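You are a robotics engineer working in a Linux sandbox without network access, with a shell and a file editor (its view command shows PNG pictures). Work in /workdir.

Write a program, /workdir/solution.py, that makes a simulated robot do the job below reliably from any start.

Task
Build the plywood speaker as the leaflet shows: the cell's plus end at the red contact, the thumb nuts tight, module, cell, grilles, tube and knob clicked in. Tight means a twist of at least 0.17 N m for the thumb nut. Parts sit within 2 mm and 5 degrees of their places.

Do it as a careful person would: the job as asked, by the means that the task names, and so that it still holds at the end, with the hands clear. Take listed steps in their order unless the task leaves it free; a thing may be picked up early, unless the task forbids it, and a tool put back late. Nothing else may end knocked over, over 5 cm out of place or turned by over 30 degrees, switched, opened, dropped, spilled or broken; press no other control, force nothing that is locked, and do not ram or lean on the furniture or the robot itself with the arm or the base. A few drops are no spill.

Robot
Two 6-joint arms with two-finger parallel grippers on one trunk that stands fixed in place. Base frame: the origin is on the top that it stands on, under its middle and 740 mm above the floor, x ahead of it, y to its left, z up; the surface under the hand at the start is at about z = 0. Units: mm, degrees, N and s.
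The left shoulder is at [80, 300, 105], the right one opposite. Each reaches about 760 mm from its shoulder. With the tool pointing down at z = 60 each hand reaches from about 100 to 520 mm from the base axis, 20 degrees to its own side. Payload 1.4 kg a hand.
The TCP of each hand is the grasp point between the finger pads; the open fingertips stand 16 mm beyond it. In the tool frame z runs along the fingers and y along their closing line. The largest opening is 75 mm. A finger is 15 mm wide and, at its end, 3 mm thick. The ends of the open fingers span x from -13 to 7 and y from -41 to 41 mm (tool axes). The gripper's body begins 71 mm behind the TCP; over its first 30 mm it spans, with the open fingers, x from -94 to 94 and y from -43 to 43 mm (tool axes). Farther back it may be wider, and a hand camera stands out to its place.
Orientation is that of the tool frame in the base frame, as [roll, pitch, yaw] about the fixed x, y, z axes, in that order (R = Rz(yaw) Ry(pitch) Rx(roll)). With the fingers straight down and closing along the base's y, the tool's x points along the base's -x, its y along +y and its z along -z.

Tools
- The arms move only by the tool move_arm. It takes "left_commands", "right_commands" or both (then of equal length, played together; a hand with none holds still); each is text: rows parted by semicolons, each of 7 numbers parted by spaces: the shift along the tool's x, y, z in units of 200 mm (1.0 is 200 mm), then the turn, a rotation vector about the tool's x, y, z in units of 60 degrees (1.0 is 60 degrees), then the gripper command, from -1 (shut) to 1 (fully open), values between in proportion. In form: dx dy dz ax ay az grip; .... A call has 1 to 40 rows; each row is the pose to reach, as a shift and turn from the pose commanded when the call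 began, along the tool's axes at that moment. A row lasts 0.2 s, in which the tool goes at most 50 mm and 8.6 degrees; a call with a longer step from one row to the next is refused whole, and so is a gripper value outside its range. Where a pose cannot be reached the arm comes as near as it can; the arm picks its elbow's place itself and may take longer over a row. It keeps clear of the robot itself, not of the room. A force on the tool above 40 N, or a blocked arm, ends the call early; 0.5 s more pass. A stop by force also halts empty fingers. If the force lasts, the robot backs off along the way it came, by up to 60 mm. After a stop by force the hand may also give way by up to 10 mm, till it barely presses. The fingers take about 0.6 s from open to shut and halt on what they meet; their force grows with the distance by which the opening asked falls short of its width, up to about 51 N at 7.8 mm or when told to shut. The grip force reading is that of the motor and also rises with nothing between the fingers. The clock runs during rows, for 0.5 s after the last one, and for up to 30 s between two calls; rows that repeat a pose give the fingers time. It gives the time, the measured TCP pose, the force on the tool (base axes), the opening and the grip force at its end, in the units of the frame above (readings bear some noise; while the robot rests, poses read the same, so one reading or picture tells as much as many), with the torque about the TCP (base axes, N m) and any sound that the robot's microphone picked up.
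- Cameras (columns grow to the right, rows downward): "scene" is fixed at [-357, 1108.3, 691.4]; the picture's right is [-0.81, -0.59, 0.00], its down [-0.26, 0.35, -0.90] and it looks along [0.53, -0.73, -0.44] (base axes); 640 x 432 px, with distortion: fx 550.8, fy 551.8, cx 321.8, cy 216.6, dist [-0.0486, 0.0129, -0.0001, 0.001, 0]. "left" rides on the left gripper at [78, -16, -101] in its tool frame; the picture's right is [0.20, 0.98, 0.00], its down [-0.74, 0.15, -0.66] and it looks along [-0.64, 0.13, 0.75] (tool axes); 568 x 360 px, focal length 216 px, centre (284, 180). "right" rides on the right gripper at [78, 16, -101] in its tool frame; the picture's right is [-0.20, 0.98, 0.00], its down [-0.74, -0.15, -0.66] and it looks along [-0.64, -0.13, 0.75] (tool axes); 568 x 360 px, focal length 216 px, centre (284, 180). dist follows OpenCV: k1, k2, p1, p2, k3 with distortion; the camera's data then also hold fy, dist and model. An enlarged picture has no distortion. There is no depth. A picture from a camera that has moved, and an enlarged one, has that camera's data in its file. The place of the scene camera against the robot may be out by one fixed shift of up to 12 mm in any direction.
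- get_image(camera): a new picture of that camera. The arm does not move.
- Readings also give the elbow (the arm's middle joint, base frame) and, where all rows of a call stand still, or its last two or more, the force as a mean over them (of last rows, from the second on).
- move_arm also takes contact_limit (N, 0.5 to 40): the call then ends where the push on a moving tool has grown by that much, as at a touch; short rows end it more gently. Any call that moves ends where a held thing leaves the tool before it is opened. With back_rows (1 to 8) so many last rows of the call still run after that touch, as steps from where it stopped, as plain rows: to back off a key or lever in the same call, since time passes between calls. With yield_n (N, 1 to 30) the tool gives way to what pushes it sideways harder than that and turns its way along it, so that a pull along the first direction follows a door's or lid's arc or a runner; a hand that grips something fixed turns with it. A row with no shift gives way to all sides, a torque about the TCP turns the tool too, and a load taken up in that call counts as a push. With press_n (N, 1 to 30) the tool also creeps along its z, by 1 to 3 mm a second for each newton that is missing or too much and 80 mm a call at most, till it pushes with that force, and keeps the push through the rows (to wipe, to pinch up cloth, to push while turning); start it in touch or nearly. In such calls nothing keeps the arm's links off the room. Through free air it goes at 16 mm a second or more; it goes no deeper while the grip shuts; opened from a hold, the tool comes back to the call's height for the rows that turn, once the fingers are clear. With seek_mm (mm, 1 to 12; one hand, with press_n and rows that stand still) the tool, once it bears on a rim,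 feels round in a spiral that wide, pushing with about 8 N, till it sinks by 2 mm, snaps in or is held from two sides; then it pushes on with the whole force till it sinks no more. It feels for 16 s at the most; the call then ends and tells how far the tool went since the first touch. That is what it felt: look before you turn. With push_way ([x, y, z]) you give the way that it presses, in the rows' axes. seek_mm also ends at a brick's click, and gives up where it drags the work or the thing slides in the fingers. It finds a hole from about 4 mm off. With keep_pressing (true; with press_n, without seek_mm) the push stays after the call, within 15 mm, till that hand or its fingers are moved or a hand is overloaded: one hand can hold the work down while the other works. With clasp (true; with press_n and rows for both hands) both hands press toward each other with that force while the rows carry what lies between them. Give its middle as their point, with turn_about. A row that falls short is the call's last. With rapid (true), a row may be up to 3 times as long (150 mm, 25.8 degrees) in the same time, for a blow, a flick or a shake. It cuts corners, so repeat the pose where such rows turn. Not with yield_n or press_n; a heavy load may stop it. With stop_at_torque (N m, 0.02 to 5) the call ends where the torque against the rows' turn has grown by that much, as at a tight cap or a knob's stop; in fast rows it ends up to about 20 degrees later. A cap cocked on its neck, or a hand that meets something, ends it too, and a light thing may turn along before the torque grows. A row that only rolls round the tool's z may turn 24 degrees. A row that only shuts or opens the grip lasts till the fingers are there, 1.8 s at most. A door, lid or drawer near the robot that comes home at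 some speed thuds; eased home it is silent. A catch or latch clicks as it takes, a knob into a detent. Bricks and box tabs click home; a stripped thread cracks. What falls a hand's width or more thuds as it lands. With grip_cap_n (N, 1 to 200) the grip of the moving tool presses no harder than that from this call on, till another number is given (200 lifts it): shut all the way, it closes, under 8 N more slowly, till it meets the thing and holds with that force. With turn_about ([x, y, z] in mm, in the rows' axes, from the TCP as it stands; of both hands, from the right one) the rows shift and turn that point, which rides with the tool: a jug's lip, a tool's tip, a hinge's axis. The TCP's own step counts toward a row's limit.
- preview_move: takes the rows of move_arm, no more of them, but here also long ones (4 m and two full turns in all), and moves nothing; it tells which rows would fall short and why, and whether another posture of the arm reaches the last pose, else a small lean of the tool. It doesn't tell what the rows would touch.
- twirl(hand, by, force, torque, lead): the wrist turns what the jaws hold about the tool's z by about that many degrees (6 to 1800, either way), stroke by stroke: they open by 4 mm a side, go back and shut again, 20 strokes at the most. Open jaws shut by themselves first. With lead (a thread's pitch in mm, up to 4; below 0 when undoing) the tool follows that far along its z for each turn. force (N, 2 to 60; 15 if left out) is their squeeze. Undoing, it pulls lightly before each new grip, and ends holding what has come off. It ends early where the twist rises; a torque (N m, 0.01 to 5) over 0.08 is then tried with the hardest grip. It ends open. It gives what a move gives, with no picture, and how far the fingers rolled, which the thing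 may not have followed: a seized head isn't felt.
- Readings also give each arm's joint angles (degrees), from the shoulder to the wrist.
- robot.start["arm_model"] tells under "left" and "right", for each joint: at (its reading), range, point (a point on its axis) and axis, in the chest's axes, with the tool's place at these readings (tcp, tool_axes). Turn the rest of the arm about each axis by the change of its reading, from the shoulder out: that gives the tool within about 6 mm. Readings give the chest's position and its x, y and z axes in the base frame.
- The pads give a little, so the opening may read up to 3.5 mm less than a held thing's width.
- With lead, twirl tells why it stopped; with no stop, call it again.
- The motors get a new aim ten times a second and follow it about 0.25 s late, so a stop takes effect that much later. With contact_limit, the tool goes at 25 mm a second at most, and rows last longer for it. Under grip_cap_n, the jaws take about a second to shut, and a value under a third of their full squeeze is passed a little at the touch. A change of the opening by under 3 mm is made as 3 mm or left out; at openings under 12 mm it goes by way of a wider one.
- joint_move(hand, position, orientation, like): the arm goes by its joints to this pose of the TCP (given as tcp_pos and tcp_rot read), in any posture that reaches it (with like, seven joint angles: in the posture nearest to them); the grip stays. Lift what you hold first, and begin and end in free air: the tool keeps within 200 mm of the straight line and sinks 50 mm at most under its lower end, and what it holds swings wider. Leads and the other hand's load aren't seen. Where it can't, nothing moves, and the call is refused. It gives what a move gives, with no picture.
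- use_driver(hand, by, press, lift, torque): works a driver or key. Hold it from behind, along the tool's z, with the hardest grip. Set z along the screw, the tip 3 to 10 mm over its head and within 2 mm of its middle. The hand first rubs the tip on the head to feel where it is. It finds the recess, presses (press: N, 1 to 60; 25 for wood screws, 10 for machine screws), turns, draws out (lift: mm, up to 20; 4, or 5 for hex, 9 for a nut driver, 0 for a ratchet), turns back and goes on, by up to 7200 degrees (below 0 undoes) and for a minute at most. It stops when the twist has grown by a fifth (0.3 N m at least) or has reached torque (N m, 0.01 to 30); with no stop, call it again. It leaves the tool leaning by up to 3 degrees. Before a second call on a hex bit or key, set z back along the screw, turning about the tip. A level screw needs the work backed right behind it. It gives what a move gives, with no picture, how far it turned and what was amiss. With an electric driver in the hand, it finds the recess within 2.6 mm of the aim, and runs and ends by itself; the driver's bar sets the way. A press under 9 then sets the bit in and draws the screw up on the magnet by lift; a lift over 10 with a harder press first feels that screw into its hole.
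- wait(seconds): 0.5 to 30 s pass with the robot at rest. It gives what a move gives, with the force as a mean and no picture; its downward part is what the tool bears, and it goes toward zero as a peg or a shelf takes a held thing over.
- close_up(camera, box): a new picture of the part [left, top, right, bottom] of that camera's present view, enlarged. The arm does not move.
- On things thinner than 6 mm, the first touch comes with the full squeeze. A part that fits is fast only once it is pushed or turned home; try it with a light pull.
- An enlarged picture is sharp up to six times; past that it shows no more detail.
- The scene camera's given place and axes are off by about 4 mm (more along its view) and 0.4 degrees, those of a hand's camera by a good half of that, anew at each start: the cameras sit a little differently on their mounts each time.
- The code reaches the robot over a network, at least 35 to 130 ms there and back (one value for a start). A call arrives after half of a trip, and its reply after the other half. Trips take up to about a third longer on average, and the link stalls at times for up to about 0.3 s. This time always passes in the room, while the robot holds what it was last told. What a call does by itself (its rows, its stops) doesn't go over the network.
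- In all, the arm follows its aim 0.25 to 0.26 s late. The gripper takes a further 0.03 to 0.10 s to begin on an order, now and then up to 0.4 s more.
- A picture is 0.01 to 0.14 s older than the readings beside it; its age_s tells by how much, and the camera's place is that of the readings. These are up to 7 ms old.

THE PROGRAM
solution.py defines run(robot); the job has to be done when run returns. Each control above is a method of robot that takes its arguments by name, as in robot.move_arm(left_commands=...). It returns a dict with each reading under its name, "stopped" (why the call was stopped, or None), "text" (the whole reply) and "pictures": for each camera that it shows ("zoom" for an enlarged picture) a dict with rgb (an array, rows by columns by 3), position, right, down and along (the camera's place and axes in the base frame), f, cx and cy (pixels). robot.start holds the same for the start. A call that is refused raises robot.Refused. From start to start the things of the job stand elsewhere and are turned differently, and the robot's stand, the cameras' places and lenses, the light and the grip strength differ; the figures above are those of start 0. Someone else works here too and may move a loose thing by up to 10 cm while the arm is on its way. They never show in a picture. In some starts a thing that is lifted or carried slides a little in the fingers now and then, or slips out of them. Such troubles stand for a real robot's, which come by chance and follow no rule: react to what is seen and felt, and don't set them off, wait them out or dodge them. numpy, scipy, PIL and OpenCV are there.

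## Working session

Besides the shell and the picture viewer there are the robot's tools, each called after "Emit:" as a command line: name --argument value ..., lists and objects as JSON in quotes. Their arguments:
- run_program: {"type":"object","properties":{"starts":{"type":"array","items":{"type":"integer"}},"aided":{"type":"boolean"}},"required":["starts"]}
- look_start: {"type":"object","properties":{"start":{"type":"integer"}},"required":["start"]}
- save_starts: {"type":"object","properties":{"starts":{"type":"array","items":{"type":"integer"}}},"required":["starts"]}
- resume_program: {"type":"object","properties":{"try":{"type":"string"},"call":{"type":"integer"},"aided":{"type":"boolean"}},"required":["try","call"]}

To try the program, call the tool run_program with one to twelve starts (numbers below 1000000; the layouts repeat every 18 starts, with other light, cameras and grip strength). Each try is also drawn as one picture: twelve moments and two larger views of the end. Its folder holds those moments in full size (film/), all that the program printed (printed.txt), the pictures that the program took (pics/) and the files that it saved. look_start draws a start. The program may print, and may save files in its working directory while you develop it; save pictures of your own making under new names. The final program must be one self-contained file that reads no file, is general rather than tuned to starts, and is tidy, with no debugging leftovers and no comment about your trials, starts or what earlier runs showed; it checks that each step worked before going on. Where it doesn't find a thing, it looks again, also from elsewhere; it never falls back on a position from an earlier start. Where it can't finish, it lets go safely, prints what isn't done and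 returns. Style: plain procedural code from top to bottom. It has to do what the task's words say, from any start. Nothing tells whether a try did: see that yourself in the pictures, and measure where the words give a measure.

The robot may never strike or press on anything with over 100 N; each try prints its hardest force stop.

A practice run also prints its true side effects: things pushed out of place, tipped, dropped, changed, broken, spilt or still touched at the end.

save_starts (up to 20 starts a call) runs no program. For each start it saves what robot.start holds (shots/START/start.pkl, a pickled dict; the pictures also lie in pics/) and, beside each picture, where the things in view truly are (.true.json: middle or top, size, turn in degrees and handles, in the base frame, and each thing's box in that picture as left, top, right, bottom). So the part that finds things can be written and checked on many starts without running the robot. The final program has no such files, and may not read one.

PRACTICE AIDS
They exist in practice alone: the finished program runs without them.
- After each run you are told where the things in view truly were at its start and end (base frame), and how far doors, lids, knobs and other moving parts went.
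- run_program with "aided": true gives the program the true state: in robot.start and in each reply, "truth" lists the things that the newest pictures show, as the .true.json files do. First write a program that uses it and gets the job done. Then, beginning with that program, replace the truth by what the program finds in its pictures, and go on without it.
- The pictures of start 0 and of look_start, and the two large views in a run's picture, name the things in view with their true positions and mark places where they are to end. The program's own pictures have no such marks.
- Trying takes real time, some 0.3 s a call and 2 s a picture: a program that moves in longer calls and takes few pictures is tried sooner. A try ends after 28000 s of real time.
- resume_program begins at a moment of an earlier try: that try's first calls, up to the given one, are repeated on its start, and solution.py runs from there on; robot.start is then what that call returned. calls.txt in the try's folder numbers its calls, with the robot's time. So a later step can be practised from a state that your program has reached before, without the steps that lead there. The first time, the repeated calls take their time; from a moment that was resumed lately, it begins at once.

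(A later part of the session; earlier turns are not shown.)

View /workdir/v/a.png

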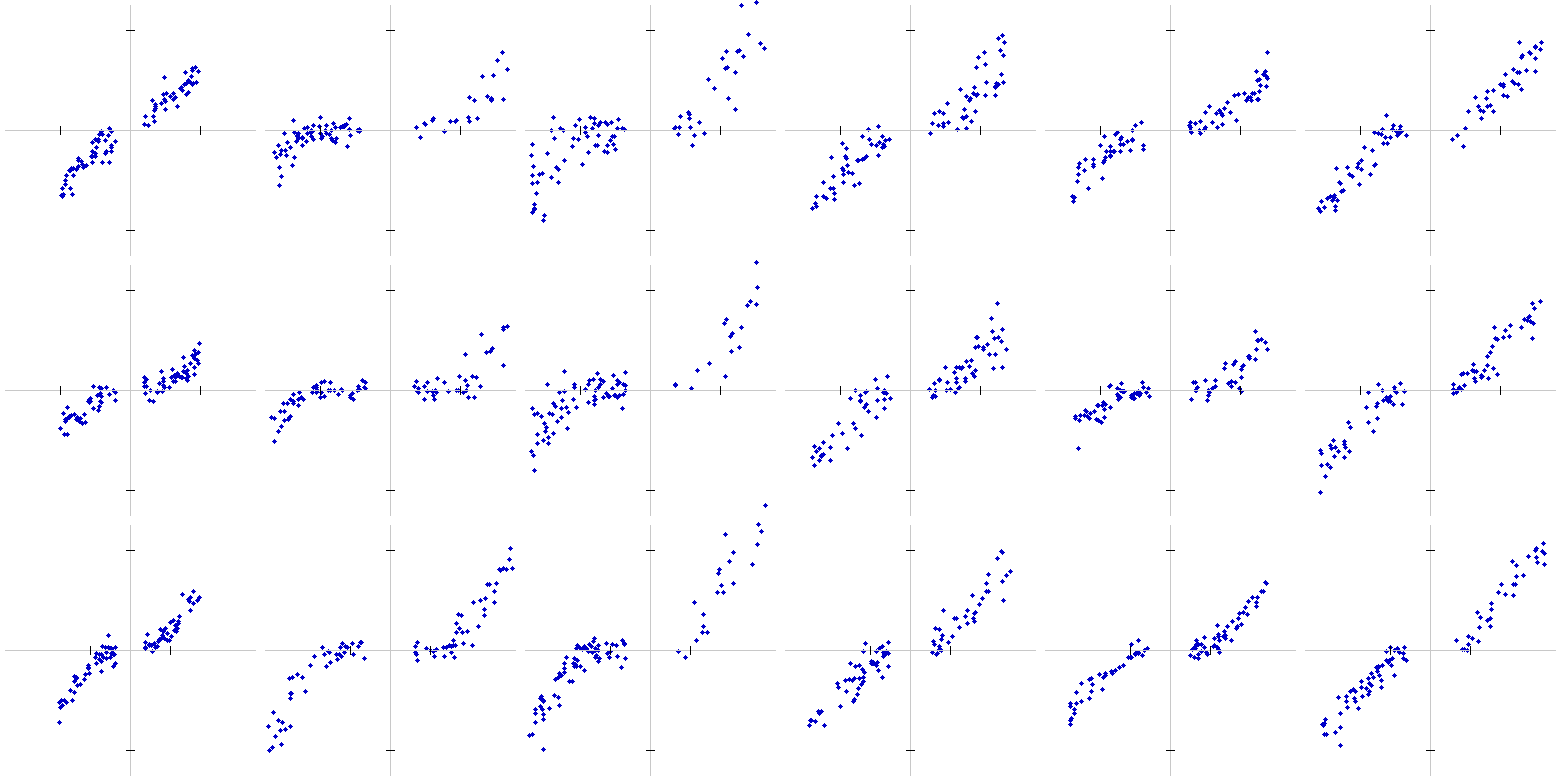

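```bash
cd /workdir && ls -la . src dev runs
```

```text
.:
total 48
drwxr-xr-x  9 agent agent 4096 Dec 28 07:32 .
drwxr-xr-x 22 root  root  4096 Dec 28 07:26 ..
drwxr-xr-x  3 agent agent 4096 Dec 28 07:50 dev
drwxr-xr-x  2 agent agent 4096 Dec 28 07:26 pics
drwxr-xr-x 10 agent agent 4096 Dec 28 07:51 runs
drwxr-xr-x 20 agent agent 4096 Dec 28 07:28 shots
-rw-r--r--  1 agent agent  634 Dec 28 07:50 solution.py
drwxr-xr-x  2 agent agent 4096 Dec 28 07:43 src
drwxr-xr-x  3 agent agent 4096 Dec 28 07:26 start0
drwxr-xr-x  2 agent agent 4096 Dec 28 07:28 v

dev:
total 80
drwxr-xr-x 3 agent agent 4096 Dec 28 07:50 .
drwxr-xr-x 9 agent agent 4096 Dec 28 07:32 ..
drwxr-xr-x 2 agent agent 4096 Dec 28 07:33 __pycache__
-rw-r--r-- 1 agent agent 3728 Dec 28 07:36 ba.py
-rw-r--r-- 1 agent agent 1402 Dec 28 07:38 cabT.pkl
-rw-r--r-- 1 agent agent 4281 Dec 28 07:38 cabfit.py
-rw-r--r-- 1 agent agent  827 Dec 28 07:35 crop.py
-rw-r--r-- 1 agent agent 1803 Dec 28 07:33 ex.py
-rw-r--r-- 1 agent agent 1680 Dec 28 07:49 fing.py
-rw-r--r-- 1 agent agent  399 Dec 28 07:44 id2.py
-rw-r--r-- 1 agent agent 1671 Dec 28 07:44 id3.py
-rw-r--r-- 1 agent agent 1130 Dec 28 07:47 id4.py
-rw-r--r-- 1 agent agent  919 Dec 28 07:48 id5.py
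-rw-r--r-- 1 agent agent  600 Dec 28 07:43 ident.py
-rw-r--r-- 1 agent agent 1915 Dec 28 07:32 kin.py
-rw-r--r-- 1 agent agent 1209 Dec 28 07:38 lib.py
-rw-r--r-- 1 agent agent  692 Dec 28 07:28 mont.py
-rw-r--r-- 1 agent agent 3918 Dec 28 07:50 parts.py
-rw-r--r-- 1 agent agent 2112 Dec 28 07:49 pfit.py

runs:
total 40
drwxr-xr-x 10 agent agent 4096 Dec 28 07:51 .
drwxr-xr-x  9 agent agent 4096 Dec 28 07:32 ..
drwxr-xr-x  3 agent agent 4096 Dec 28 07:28 002_start1
drwxr-xr-x  4 agent agent 4096 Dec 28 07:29 003_start10
drwxr-xr-x  4 agent agent 4096 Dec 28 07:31 004_start10
drwxr-xr-x  4 agent agent 4096 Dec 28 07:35 005_start1
drwxr-xr-x  4 agent agent 4096 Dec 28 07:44 006_start1
drwxr-xr-x  4 agent agent 4096 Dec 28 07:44 006_start19
drwxr-xr-x  4 agent agent 4096 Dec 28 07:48 007_start0
drwxr-xr-x  4 agent agent 4096 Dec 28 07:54 008_start13

src:
total 32
drwxr-xr-x 2 agent agent  4096 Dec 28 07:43 .
drwxr-xr-x 9 agent agent  4096 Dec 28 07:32 ..
-rw-r--r-- 1 agent agent   235 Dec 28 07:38 s00_head.py
-rw-r--r-- 1 agent agent  1822 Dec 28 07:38 s10_geom.py
-rw-r--r-- 1 agent agent 11547 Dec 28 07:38 s30_fit.py
-rw-r--r-- 1 agent agent  1719 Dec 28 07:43 s40_shapes.py
```

```bash
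cd /workdir && cat src/s00_head.py src/s10_geom.py src/s30_fit.py src/s40_shapes.py
```

```text
"""Builds the plywood speaker, part by part, guided by the hand cameras."""
import math
from types import SimpleNamespace

import cv2
import numpy as np
from scipy.spatial import ConvexHull
from scipy.spatial.transform import Rotation
# ---------------------------------------------------------------- geometry

inv = np.linalg.inv
norm = np.linalg.norm
DOWN = np.diag([-1.0, 1.0, -1.0])


def rx(deg):
    c, s = math.cos(math.radians(deg)), math.sin(math.radians(deg))
    return np.array([[1, 0, 0], [0, c, -s], [0, s, c]])


def ry(deg):
    c, s = math.cos(math.radians(deg)), math.sin(math.radians(deg))
    return np.array([[c, 0, s], [0, 1, 0], [-s, 0, c]])


def rz(deg):
    c, s = math.cos(math.radians(deg)), math.sin(math.radians(deg))
    return np.array([[c, -s, 0], [s, c, 0], [0, 0, 1]])


def pose(R=None, p=(0, 0, 0)):
    T = np.eye(4)
    if R is not None:
        T[:3, :3] = R
    T[:3, 3] = p
    return T


def shift(x=0.0, y=0.0, z=0.0):
    return pose(None, (x, y, z))


def apply(T, points):
    return np.asarray(points, float) @ T[:3, :3].T + T[:3, 3]


def from_vector(v):
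    """Pose from a shift (mm) and a rotation vector (degrees)."""
    return pose(cv2.Rodrigues(np.radians(np.asarray(v[3:], float)))[0], v[:3])


def to_vector(T):
    return np.r_[T[:3, 3], Rotation.from_matrix(T[:3, :3]).as_rotvec(degrees=True)]


def wrap(deg, period=360.0):
    return (deg + period / 2) % period - period / 2


def heading(v):
    return math.degrees(math.atan2(v[1], v[0]))


def angle_between(a, b):
    return math.degrees(math.atan2(norm(np.cross(a, b)), np.dot(a, b)))


def turn_onto(a, b):
    """The smallest rotation that takes direction a to direction b."""
    axis = np.cross(a, b)
    if norm(axis) < 1e-9:
        return np.eye(3)
    return from_vector(np.r_[0, 0, 0, axis / norm(axis) * angle_between(a, b)])[:3, :3]


def tool(p, yaw=0.0, tilt=0.0, roll=0.0):
    """Tool pose: fingers down, camera facing along yaw, fingertips swung forward by tilt."""
    return pose(rz(yaw) @ ry(-tilt) @ rx(roll) @ DOWN, p)
# ---------------------------------------------------------------- shapes and their fit to pictures

def new_shape():
    """A shape is a set of edge samples, of round bodies and of convex solids that hide things."""
    return {"points": np.zeros((0, 3)), "tangents": np.zeros((0, 3)), "rounds": [], "solids": []}


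def add_samples(shape, points, tangents):
    shape["points"] = np.vstack([shape["points"], points])
    shape["tangents"] = np.vstack([shape["tangents"], tangents])


def add_line(shape, a, b, step=3.0):
    a, b = np.array(a, float), np.array(b, float)
    n = max(1, int(norm(b - a) / step))
    add_samples(shape, a + np.outer((np.arange(n) + 0.5) / n, b - a), np.tile((b - a) / norm(b - a), (n, 1)))


def add_rectangle(shape, x0, x1, y0, y1, z, step=3.0):
    corners = [(x0, y0, z), (x1, y0, z), (x1, y1, z), (x0, y1, z)]
    for k in range(4):
        add_line(shape, corners[k - 1], corners[k], step)


def add_circle(shape, x, y, z, radius, step=2.0):
    a = np.linspace(0, 2 * np.pi, max(8, int(2 * np.pi * radius / step)), endpoint=False)
    add_samples(shape, np.c_[x + radius * np.cos(a), y + radius * np.sin(a), z + 0 * a],
                np.c_[-np.sin(a), np.cos(a), 0 * a])


def add_solid(shape, corners):
    planes = np.unique(np.round(ConvexHull(corners).equations, 5), axis=0)
    shape["solids"].append(planes)


def add_box(shape, xs, ys, zs, edges=True, step=3.0):
    add_solid(shape, [(x, y, z) for x in xs for y in ys for z in zs])
    if edges:
        for z in zs:
            add_rectangle(shape, *xs, *ys, z, step)
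        for x in xs:
            for y in ys:
                add_line(shape, (x, y, zs[0]), (x, y, zs[1]), step)


def add_round(shape, z0, r0, z1, r1, x=0.0, y=0.0, step=2.0, outline=True):
    """A cylinder or cone about a vertical axis, seen by its outline."""
    a = np.linspace(0, 2 * np.pi, 20, endpoint=False)
    add_solid(shape, np.vstack([np.c_[x + r * np.cos(a), y + r * np.sin(a), z + 0 * a]
                                for z, r in ((z0, r0), (z1, r1))]))
    if outline:
        shape["rounds"].append((x, y, z0, r0, z1, r1, step))


def hidden(solids, eye, points, margin):
    """Which points lie behind or inside one of the solids, each grown by margin."""
    if not solids:
        return np.zeros(len(points), bool)
    planes = np.vstack(solids)
    starts = np.cumsum([0] + [len(s) for s in solids[:-1]])
    at_eye = planes[:, :3] @ eye + planes[:, 3] - margin
    slope = (points - eye) @ planes[:, :3].T
    slope[np.abs(slope) < 1e-9] = 1e-9
    t = -at_eye / slope
    enter = np.maximum.reduceat(np.where(slope < 0, t, 0), starts, axis=1)
    leave = np.minimum.reduceat(np.where(slope > 0, t, 1), starts, axis=1)
    return (np.maximum(enter, 0) < np.minimum(leave, 1)).any(axis=1)


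def project(pic, points):
    """Array coordinates of points given in the camera's frame."""
    depth = np.maximum(points[..., 2:], 1.0)
    return points[..., :2] / depth * pic["f"] + [pic["cx"] - 0.5, pic["cy"] - 0.5]


def visible_edges(pic, shape, T, blockers=(), border=4):
    """Edge samples of the shape at pose T (camera frame) that the picture should show."""
    eye = inv(T)[:3, 3]
    points, tangents = [shape["points"]], [shape["tangents"]]
    for x, y, z0, r0, z1, r1, step in shape["rounds"]:
        reach = (r0 + (r1 - r0) / (z1 - z0) * (eye[2] - z0)) / max(math.hypot(eye[0] - x, eye[1] - y), 1e-6)
        for side in (-1, 1) if abs(reach) < 1 else ():
            a = math.atan2(eye[1] - y, eye[0] - x) + side * math.acos(reach)
            ends = np.array([[x + r * math.cos(a), y + r * math.sin(a), z] for z, r in ((z0, r0), (z1, r1))])
            n = max(1, int(abs(z1 - z0) / step))
            points.append(ends[0] + np.outer((np.arange(n) + 0.5) / n, ends[1] - ends[0]))
            tangents.append(np.tile((ends[1] - ends[0]) / norm(ends[1] - ends[0]), (n, 1)))
    points, tangents = np.vstack(points), np.vstack(tangents)
    seen = apply(T, points)
    uv = project(pic, seen)
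    height, width = pic["rgb"].shape[:2]
    keep = (seen[:, 2] > 20) & (uv > border).all(1) & (uv < [width - 1 - border, height - 1 - border]).all(1)
    keep[keep] = ~hidden(shape["solids"], eye, points[keep], -0.12)
    for other, U, margin in blockers:
        keep[keep] = ~hidden(other["solids"], inv(U)[:3, 3], apply(inv(U), seen[keep]), margin)
    return points[keep], tangents[keep]


def linearise(pic, T, points, tangents):
    """Picture places, picture normals and the places' derivatives by a small motion of the shape."""
    R, seen = T[:3, :3], apply(T, points)
    uv = project(pic, seen)
    along = project(pic, seen + 0.05 * tangents @ R.T) - uv
    normals = along[:, ::-1] * [-1, 1] / np.maximum(norm(along, axis=1, keepdims=True), 1e-9)
    lens = np.zeros((len(points), 2, 3))
    lens[:, 0, 0] = lens[:, 1, 1] = 1
    lens[:, :, 2] = -seen[:, :2] / seen[:, 2:]
    by_shift = (lens * (pic["f"] / seen[:, 2, None, None])) @ R
    by_turn = np.cross(points[:, None, :], by_shift) * (np.pi / 180)
    return uv, normals, np.concatenate([by_shift, by_turn], axis=2)


def tones(pic):
    """Brightness and two colour channels in which an edge's step hardly depends on the light."""
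    if "tones" not in pic:
        rgb = cv2.GaussianBlur(pic["rgb"].astype(np.float32), (0, 0), 0.8)
        mix = np.array([[0.3, 0.5, 0.2], [0.9, -0.9, 0], [0.35, 0.35, -0.7]], np.float32)
        pic["tones"] = (np.sqrt(rgb + 6) / 5) @ mix.T
    return pic["tones"]


def edge_distances(pic):
    """For eight directions, each pixel's distance from the nearest edge that faces that way."""
    if "distances" not in pic:
        smooth = cv2.GaussianBlur(tones(pic), (0, 0), 0.7)
        gx, gy = cv2.Sobel(smooth, cv2.CV_32F, 1, 0) / 8, cv2.Sobel(smooth, cv2.CV_32F, 0, 1) / 8
        xx, yy, xy = (gx * gx).sum(2), (gy * gy).sum(2), (gx * gy).sum(2)
        angle, size = 0.5 * np.arctan2(2 * xy, xx - yy), np.sqrt(xx + yy)
        level = max(0.016, 3.0 * float(np.median(size))) * 2000
        edges = cv2.Canny((2000 * size * np.cos(angle)).astype(np.int16), (2000 * size * np.sin(angle)).astype(np.int16),
                          level, 1.6 * level, L2gradient=True) > 0
        way = angle[edges] * 8 / np.pi
        maps = []
        for k in range(8):
            free = np.ones(edges.shape, np.uint8)
            free[edges] = np.abs(wrap(way - k, 8)) > 0.95
            maps.append(np.minimum(cv2.distanceTransform(free, cv2.DIST_L2, 3), 99))
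        pic["distances"] = np.array(maps)
    return pic["distances"]


def edge_offsets(pic, uv, normals, reach):
    """Along each normal, the offsets and weights of the edges within reach."""
    steps = np.arange(-reach - 2, reach + 3, dtype=np.float32)
    grid = uv[:, None] + steps[None, :, None] * normals[:, None]
    profile = 0
    for side in (-2.4, -1.2, 0, 1.2, 2.4):
        at = (grid + side * (normals[:, ::-1] * [-1, 1])[:, None]).astype(np.float32)
        profile = profile + cv2.remap(tones(pic), at, None, cv2.INTER_LINEAR, borderMode=cv2.BORDER_REPLICATE) / 5
    size = norm(profile[:, 2:] - profile[:, :-2], axis=2) / 2
    left, mid, right = size[:, :-2], size[:, 1:-1], size[:, 2:]
    peak = (mid > left) & (mid >= right)
    offsets = steps[2:-2] + np.where(peak, 0.5 * (right - left) / np.maximum(2 * mid - left - right, 1e-9), 0)
    return offsets, peak * mid ** 3 / (mid ** 3 + 0.022 ** 3)


def refine(pic, shape, T, guess, weight, blockers, widths=(2.5, 1.5, 1.0, 0.8)):
    """Pull pose T onto the picture's edges, held to the guess by the given information matrix."""
    result = {"T": T, "share": 0.0, "count": 0.0, "info": np.zeros((6, 6))}
    for n, width in enumerate(widths):
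        if n % 2 == 0:
            points, tangents = visible_edges(pic, shape, T, blockers)
            if len(points) < 6:
                return result
        uv, normals, motion = linearise(pic, T, points, tangents)
        rows = np.einsum("ni,nij->nj", normals, motion)
        offsets, strength = edge_offsets(pic, uv, normals, int(3 * width + 2))
        off, step = to_vector(inv(guess) @ T), np.zeros(6)
        for _ in range(4):
            match = strength * np.exp(-0.5 * ((offsets - (rows @ step)[:, None]) / width) ** 2)
            match /= match.sum(1, keepdims=True) + 0.15
            info = (rows.T * match.sum(1)) @ rows / width ** 2
            step = np.linalg.solve(info + weight, rows.T @ (match * offsets).sum(1) / width ** 2 - weight @ off)
        T = T @ from_vector(step)
    found = (strength * np.exp(-0.5 * ((offsets - (rows @ step)[:, None]) / 1.0) ** 2)).max(1)
    return {"T": T, "share": float(found.mean()), "count": float(found.sum()), "info": info}


def search(pic, shape, guess, spread, blockers, keep=4):
    """The most promising poses among random ones around the guess (covariance spread)."""
    points, tangents = visible_edges(pic, shape, guess, blockers)
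    if len(points) < 6:
        return []
    random = np.random.default_rng(1)
    chosen = random.permutation(len(points))[:160]
    points, tangents = points[chosen], tangents[chosen]
    uv, normals, motion = linearise(pic, guess, points, tangents)
    maps = edge_distances(pic)
    way = np.round(np.arctan2(normals[:, 1], normals[:, 0]) * 8 / np.pi).astype(int) % 8
    root = np.linalg.cholesky(spread)
    flat = motion.reshape(-1, 6) @ root
    gains, axes = np.linalg.eigh(flat.T @ flat / len(points))
    gains = np.sqrt(np.maximum(gains, 1e-9))
    if gains.max() < 1.5:
        return []

    def scores(trials, width):
        moves = trials @ (root @ axes).T
        turns = Rotation.from_rotvec(moves[:, 3:], degrees=True).as_matrix()
        turns = (guess[:3, :3] @ turns).transpose(0, 2, 1).astype(np.float32)
        at = project(pic, points.astype(np.float32) @ turns + apply(guess, moves[:, :3])[:, None].astype(np.float32))
        u = np.clip(at[..., 0] + 0.5, 0, maps.shape[2] - 1).astype(int)
        v = np.clip(at[..., 1] + 0.5, 0, maps.shape[1] - 1).astype(int)
        return (1 / (1 + (maps[way, v, u] / width) ** 2)).mean(1) - 0.002 * (trials ** 2).sum(1)

    width = max(gains.max() / 4, 1.5)
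    trials = random.normal(size=(3000, 6)) * 1.15
    while True:
        ranked = trials[np.argsort(-scores(trials, width))]
        best = []
        for trial in ranked[:400]:
            if sum(norm((trial - b) * gains) < 2.5 * width for b in best) < 2 and len(best) < 30:
                best.append(trial)
        best = np.array(best)
        if width <= 1.2:
            break
        jitter = random.normal(size=(30, len(best), 6)) * np.minimum(0.5, 0.6 * width / gains)
        trials = np.vstack([best, (best + jitter).reshape(-1, 6)])
        width = max(width * 0.75, 1.2)
    distinct = []
    for trial in best:
        if all(norm((trial - d) * gains) > 3 for d in distinct):
            distinct.append(trial)
    return [guess @ from_vector(root @ axes @ trial) for trial in distinct[:keep]]


def fit(pic, shape, guess, spread, blockers=()):
    """Find the shape near the guess (camera frame); spread holds sigmas or a covariance in its own frame."""
    spread = np.diag(np.square(spread)).astype(float) if np.ndim(spread) == 1 else spread
    weight = inv(spread)
    results = [refine(pic, shape, T, guess, weight, blockers)
               for T in [guess] + search(pic, shape, guess, spread, blockers)]

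    def merit(result):
        off = to_vector(inv(guess) @ result["T"])
        return result["share"] * result["count"] ** 0.3 * (1 - 0.004 * off @ weight @ off)

    return max(results, key=merit)
# ---------------------------------------------------------------- the parts' shapes

def cabinet_shape():
    """Origin in the middle of the rim; +x points to the red contact, +y to the cell's side."""
    s = new_shape()
    add_rectangle(s, -135, 135, -52, 52, 0, 3)
    add_rectangle(s, -135, 135, -52, 52, -52, 8)
    add_box(s, (-135, 135), (-52, 52), (-52, -45.8), edges=False)
    add_box(s, (-12.8, 12.8), (-16, -10), (-45.7, -22.3), edges=False)
    add_rectangle(s, -12.8, 12.8, -16, -10, -22.3, 2)
    for a in (-1, 1):
        add_box(s, (-135, 135), (46 * a, 52 * a), (-52, 0), edges=False)
        add_box(s, (129 * a, 135 * a), (-52, 52), (-52, 0), edges=False)
        for z, step in ((0, 3), (-45.7, 8)):
            add_line(s, (-116, 46 * a, z), (116, 46 * a, z), step)
            add_line(s, (129 * a, -33, z), (129 * a, 33, z), step)
        add_box(s, (34.4 * a, 36.5 * a), (12, 32), (-45.7, -26), edges=False)
        add_rectangle(s, 34.4 * a, 36.5 * a, 12, 32, -26, 2)
        for y in (12, 32):
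            add_line(s, (35.4 * a, y, -45.7), (35.4 * a, y, -26), 3)
        add_circle(s, 19 * a, -34, -22, 3.5)
        for b in (-1, 1):
            add_line(s, (135 * a, 52 * b, -52), (135 * a, 52 * b, 0), 4)
            add_box(s, (117 * a, 129 * a), (34 * b, 46 * b), (-45.7, -0.2), edges=False)
            for end in ((117 * a, 46 * b, -0.2), (129 * a, 34 * b, -0.2), (117 * a, 34 * b, -45.7)):
                add_line(s, (117 * a, 34 * b, -0.2), end, 3)
            add_round(s, 0, 2.45, 13, 2.45, 123 * a, 40 * b)
            for x0, x1 in ((37.5, 39.7), (48.3, 50.5)):
                add_rectangle(s, x0 * a, x1 * a, 41.4 * b, 46 * b, -1, 2)
    return s


CABINET = cabinet_shape()
```

```bash
cd /workdir && cat dev/kin.py dev/lib.py dev/ex.py dev/parts.py dev/fing.py
```

```text
import numpy as np
from scipy.spatial.transform import Rotation
SIDE={'left':1,'right':-1}
def rx(a):
    c,s=np.cos(np.radians(a)),np.sin(np.radians(a)); return np.array([[1,0,0],[0,c,-s],[0,s,c]])
def ry(a):
    c,s=np.cos(np.radians(a)),np.sin(np.radians(a)); return np.array([[c,0,s],[0,1,0],[-s,0,c]])
def rz(a):
    c,s=np.cos(np.radians(a)),np.sin(np.radians(a)); return np.array([[c,-s,0],[s,c,0],[0,0,1]])
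def pose(R=None,p=(0,0,0)):
    T=np.eye(4)
    if R is not None: T[:3,:3]=R
    T[:3,3]=p; return T
inv=np.linalg.inv
DOWN=np.diag([-1.,1,-1])
L=dict(w=74.0,tx=44.0,tz=166.2)
def fk(h,q):
    s=SIDE[h]; A=rz(-s*q[0]); p=q[1]+q[2]+q[3]-180
    W=np.array([60,300*s,105.])+A@(np.array([20,0,0])+ry(q[1])@[0,0,264]+ry(q[1]+q[2])@[-60,0,245]+ry(p)@[0,0,-L['w']])
    R=A@ry(p)@rx(s*(q[4]-90))@rz(s*q[5])@DOWN
    return pose(R,W+R@[L['tx'],0,L['tz']])
def ik(h,T):
    s=SIDE[h]; R=T[:3,:3]; W=T[:3,3]-R@[L['tx'],0,L['tz']]-[60,300*s,105.]
    az=np.degrees(np.arctan2(W[1],W[0])); M=rz(-az)@R@DOWN
    p=np.degrees(np.arctan2(M[0,2],M[2,2])); b=-np.degrees(np.arcsin(np.clip(M[1,2],-1,1))); c=np.degrees(np.arctan2(M[1,0],M[1,1]))
    v=rz(-az)@W-[20,0,0]-ry(p)@[0,0,-L['w']]
    l2=np.hypot(60,245); d=np.hypot(v[0],v[2]); ce=(d*d-264**2-l2**2)/(2*264*l2)
    if abs(ce)>1: return None
    e=np.arccos(ce); q2=np.degrees(np.arctan2(v[0],v[2])-np.arctan2(l2*np.sin(e),264+l2*ce)); q3=np.degrees(e+np.arctan2(60,245))
    return np.array([-s*az,q2,q3,p+180-q2-q3,90+s*b,s*c])
def rpose(r,h):
    return pose(Rotation.from_euler('xyz',r[h+'_tcp_rot'],degrees=True).as_matrix(),r[h+'_tcp_pos'])
def rq(r,h):
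    return np.delete(np.array(r[h+'_joint angles'],float),2)
def row(T0,T,g):
    D=inv(T0)@T
    return ' '.join('%.6f'%v for v in [*(D[:3,3]/200),*(Rotation.from_matrix(D[:3,:3]).as_rotvec(degrees=True)/60),g])
def tool(p,yaw=0,tilt=0,roll=0):
    return pose(rz(yaw)@ry(-tilt)@rx(roll)@DOWN,p)
# loads all src/s*.py into this namespace + dev helpers
import glob,pickle,json,time
for _f in sorted(glob.glob('/workdir/src/s*.py')): exec(compile(open(_f).read(),_f,'exec'))
np.set_printoptions(precision=2,suppress=True,linewidth=170)
cv2.setNumThreads(1)
def camT(p): return pose(Rotation.from_matrix(np.array([p['right'],p['down'],p['along']]).T).as_matrix(),p['position'])
def draw(pic,items,sc=1,box=None,gamma=0.7):
    im=(255*(pic['rgb'][...,::-1]/255.)**gamma).astype(np.uint8); x0=y0=0
    if box: x0,y0,x1,y1=box; im=im[y0:y1,x0:x1]
    im=cv2.resize(im,None,fx=sc,fy=sc,interpolation=cv2.INTER_CUBIC if sc>=1 else cv2.INTER_AREA)
    for k,it in enumerate(items):
        pts,_=visible_edges(pic,it[0],it[1],it[2] if len(it)>2 else ())
        for u,v in (project(pic,apply(it[1],pts))-[x0,y0]+0.5)*sc-0.5:
            cv2.circle(im,(int(round(u*16)),int(round(v*16))),14,[(0,255,0),(255,0,255),(0,255,255),(0,0,255)][k%4],-1,cv2.LINE_AA,4)
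    return im
def small(p,n=3):
    q={k:v for k,v in p.items() if k not in('tones','distances')}
    q.update(rgb=cv2.resize(p['rgb'],None,fx=1/n,fy=1/n,interpolation=cv2.INTER_AREA),f=p['f']/n,cx=p['cx']/n,cy=p['cy']/n); return q
from mont import mont
import numpy as np, pickle, cv2, time
from kin import *
class X:
    def __init__(s,robot):
        s.robot=robot; s.r=robot.start; s.cmd={}; s.g={'left':1,'right':1}; s.log=[]
    def sync(s,h,T):
        s.r=s.robot.joint_move(hand=h,position=list(map(float,T[:3,3])),orientation=list(map(float,Rotation.from_matrix(T[:3,:3]).as_euler('xyz',degrees=True)))); s.cmd[h]=T
    def path(s,h,Ts,**kw):
        while Ts:
            c=Ts[:40]; Ts=Ts[40:]
            s.r=s.robot.move_arm(**{h+'_commands':';'.join(row(s.cmd[h],T,s.g[h]) for T in c)},**kw); s.cmd[h]=c[-1]
            if s.r['stopped']: print('STOP',s.r['stopped'])
    def line(s,h,T,step=35,**kw):
        A=s.cmd[h]; rv=Rotation.from_matrix(A[:3,:3].T@T[:3,:3]).as_rotvec(degrees=True)
        n=int(max(np.linalg.norm(T[:3,3]-A[:3,3])/step,np.linalg.norm(rv)/8))+1
        s.path(h,[pose(A[:3,:3]@Rotation.from_rotvec(rv*k/n,degrees=True).as_matrix(),A[:3,3]+(T[:3,3]-A[:3,3])*k/n) for k in range(1,n+1)]+[T],**kw)
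    def mosaic(s,h,name,n=3):
        tiles=[]
        for j in range(n):
            for i in range(n):
                tiles.append(s.robot.close_up(camera=h,box=[568*i/n,360*j/n,568*(i+1)/n,360*(j+1)/n])['pictures']['zoom'])
        F=216*n; big=np.zeros((360*n,568*n,3),np.uint8)
        for t in tiles:
            k=F/t['f']; M=np.array([[k,0,284*n-k*t['cx']+0.5*k-0.5],[0,k,180*n-k*t['cy']+0.5*k-0.5]])
            cv2.warpAffine(t['rgb'],M,(568*n,360*n),big,cv2.INTER_LINEAR,cv2.BORDER_TRANSPARENT)
        p=dict(tiles[0]); p.update(rgb=big,f=F,cx=284*n,cy=180*n,reading={k:v for k,v in s.r.items() if k not in('pictures','text')},hand=h)
        pickle.dump(p,open(name+'.pkl','wb')); cv2.imwrite(name+'.png',big[...,::-1])
        print(name,tiles[0]['rgb'].shape,[(t['f'],t['cx'],t['cy']) for t in tiles[:2]])
from pfit import *
import sys
def panel(g):
    s=new_shape(); add_box(s,(-135,135),(-52,52),(-g.t,0),False)
    for z in(0,-g.t):
        for a in(-1,1):
            add_line(s,(-131,52*a,z),(131,52*a,z),3); add_line(s,(135*a,-48,z),(135*a,48,z),3)
    for a in(-1,1):
        add_circle(s,a*g.dx,g.dy,0,g.dr)
        for b in(-1,1): add_circle(s,a*g.sx,b*g.sy,0,g.sr,1)
    add_circle(s,0,g.ty,0,g.tr); add_circle(s,0,g.ky,0,g.kr,1); return s
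def driver(g):
    s=new_shape(); add_round(s,-g.t,26,0,26,step=1); add_circle(s,0,0,0,26); add_circle(s,0,0,-g.t,26); add_circle(s,0,0,0,g.r1); add_circle(s,0,0,0,g.r2)
    add_round(s,-g.z2,g.r4,-g.t,g.r3); add_round(s,-34,g.rm,-g.z2,g.rm); add_circle(s,0,0,-34,g.rm); return s
def grille(g):
    s=new_shape(); add_round(s,-g.t,29.5,0,29.5,step=1); add_circle(s,0,0,0,29.5); add_circle(s,0,0,-g.t,29.5)
    for r in(g.r1,g.a0,g.a1,g.b0,g.b1,g.c0,g.c1): add_circle(s,0,0,0,r)
    return s
def tube(g):
    s=new_shape(); add_round(s,-g.t,15,0,15,step=1); add_circle(s,0,0,0,15,1); add_circle(s,0,0,-g.t,15,1); add_circle(s,0,0,0,g.r1,1); add_round(s,-30,g.rb,-g.t,g.rb); return s
def knob(g):
    s=new_shape(); add_round(s,-g.h,11,-g.c,g.r0,step=1); add_circle(s,0,0,0,g.r1,1); add_circle(s,0,0,-g.c,g.r0,1); add_circle(s,0,0,-g.h,11,1); return s
def nut(g):
    s=new_shape(); add_round(s,-g.h,10.8,0,10.8,step=1); add_circle(s,0,0,0,10.8,1); add_circle(s,0,0,0,g.r1,.7); add_circle(s,0,0,-g.h,10.8,1); return s
def module(g):
    s=new_shape(); add_box(s,(-24,24),(-16,16),(-1.6,0),False)
    for a in(-1,1):
        add_line(s,(-22,16*a,0),(22,16*a,0),1); add_line(s,(24*a,-14,0),(24*a,14,0),1); add_circle(s,a*g.hx,g.hy,0,g.hr,.8)
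    add_box(s,(-g.px,g.px),(g.py0,g.py1),(0,g.pz),step=1.2); add_round(s,g.pz,g.sr,g.sz,g.sr,0,g.sy,1); add_circle(s,0,g.sy,g.sz+1.5,g.st,.8)
    add_box(s,(g.kx0,g.kx1),(g.ky0,g.ky1),(0,g.kz),step=1.5)
    for x,y,r,z in((g.ax,g.ay,g.ar,g.az),(g.bx,g.by,g.br,g.bz)): add_round(s,0,r,z,r,x,y,1); add_circle(s,x,y,z,r,1)
    return s
def partition(g):
    s=new_shape(); add_box(s,(-2,2),(-g.w,g.w),(-46,0),step=2); return s
JOBS=dict(panel=(panel,dict(t=5,dx=80,dy=0,dr=23,sx=123,sy=40,sr=3.2,ty=22,tr=12,ky=-24,kr=4.5),[((360,-27,26),(0,1,7,10,15,6))]),
 driver=(driver,dict(t=6,r1=22.5,r2=18.3,r3=22,r4=15,z2=22,rm=15),[((398,173,45),(4,5,6,9)),((438,286,45),(5,9))]),
 grille=(grille,dict(t=10,r1=26.7,a0=22,a1=20.6,b0=16.4,b1=15,c0=11,c1=9.6),[((390,-232,21),(0,13,7)),((416,-345,21),(13,0))]),
 tube=(tube,dict(t=5,r1=9.7,rb=12),[((300,-232,41),(0,12,14))]),
 knob=(knob,dict(h=16,c=1,r0=11,r1=10),[((300,-302,27.5),(12,))]),
 nut=(nut,dict(h=9,r1=2.7),[((230,-227,26),(14,)),((212,-279,26),(14,))]),
 module=(module,dict(hx=19,hy=-10,hr=2,px=6.5,py0=-6.5,py1=6.5,pz=10,sr=3,sz=36,sy=0,st=2,kx0=-22,kx1=-10,ky0=4,ky1=15,kz=9,ax=15,ay=9,ar=4,az=11,bx=20,by=-1,br=3,bz=9),[((180,178,21),(3,4,8))]),
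 partition=(partition,dict(w=45.5),[((290,173,57),(0,4,6)),((290,233,57),(4,))]))
pics={k:pickle.load(open(f'../runs/005_start1/m{k:02d}.pkl','rb')) for k in range(16)}
CORR={'left':from_vector([10.5,.5,5,1.2,-2.2,1.8]),'right':from_vector([5.4,-5,-5,-.6,-.8,1.3])}
ims=[]
for name in sys.argv[1:]:
    build,P,inst=JOBS[name]; views=[]
    for c,ks in inst:
        for k in ks:
            p=pics[k]; G=inv(CORR[p['hand']])@inv(camT(p))@pose(rz(-90),c); S=build(SimpleNamespace(**P))
            r=fit(small(p,2),S,G,[6,6,4,1.5,1.5,2]); print(name,k,round(r['share'],2),to_vector(inv(G)@r['T']))
            views.append(dict(pic=p,T=r['T'],group=str((c,k)),prior=[3,3,3,1.5,1.5,1.5]))
    pfit(build,P,views,(5,4,4,3,3,2,2,1.5,1.5,1))
    for v in views[:3]:
        u=project(v['pic'],apply(v['fit'],v['shape']['points'])); lo=np.maximum(u.min(0)-15,0).astype(int); hi=np.minimum(u.max(0)+15,[1704,1080]).astype(int)
        ims.append(draw(v['pic'],[(v['shape'],v['fit'])],310/max(hi-lo),(*lo,*hi),.5))
mont(ims,6,'../v/a.png')
from pfit import *
from kin import rpose
def build(g,gap):
    s=new_shape()
    for a in(-1,1):
        y=gap/2
        inner=[(g.x0,y,16),(g.x1,y+g.y1,g.zi),(g.x2,y+g.y2,-50)]
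        outer=[(g.x0,y+g.t0,16),(g.x1,y+g.t1,g.zk),(g.x2,y+g.t2,-44)]
        back=[(g.b0,y,16),(g.b1,y+g.y1,-6),(g.b2,y+g.y2,-27)]
        f=lambda p:(p[0],a*p[1],p[2])
        for L in(inner,outer,back):
            add_line(s,f(L[0]),f(L[1]),1.5); add_line(s,f(L[1]),f(L[2]),2)
        add_line(s,f(inner[0]),f(outer[0]),.6); add_line(s,f(inner[0]),f(back[0]),1.5)
        add_solid(s,[f(p) for p in(inner[0],inner[1],outer[0],outer[1],back[0],back[1])])
        add_solid(s,[f(p) for p in(inner[2],inner[1],outer[2],outer[1],back[2],back[1])])
    return s
P=dict(x0=6,x1=7,x2=7,y1=0,y2=1,zi=-3,t0=2.5,t1=6,zk=-4,t2=22,b0=-4.5,b1=-16,b2=-34)
views=[]
for run in('006_start1','006_start19'):
    log=pickle.load(open(f'../runs/{run}/log.pkl','rb'))
    for e in log:
        if e['tag']=='grip' and e['r'][e['h']+'_finger_gap']>5:
            for p in(e['zoom'],e['pic']):
                views.append(dict(pic=p,T=inv(camT(p))@rpose(e['r'],e['h']),group=run+e['h'],prior=[2,2,2,.3,.3,.3],arg=(e['r'][e['h']+'_finger_gap'],)))
for g in {v['group'] for v in views}:
    V=[v for v in views if v['group']==g]; v=V[2]
    r=fit(v['pic'],build(SimpleNamespace(**P),*v['arg']),v['T'],[2.5,2.5,2.5,.3,.3,.3]); D=inv(v['T'])@r['T']; print(g,to_vector(D),r['share'])
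    for v in V: v['T']=v['T']@D
P,off=pfit(build,P,views,(5,4,4,3,3,2,2,1.5,1),fixed=('x1',)); print(off)
mont([draw(v['pic'],[(v['shape'],v['fit'])],1.6,(60,70,500,360),.5) for v in (views[2],views[12],views[26],views[1])],2,'../v/a.png')
```

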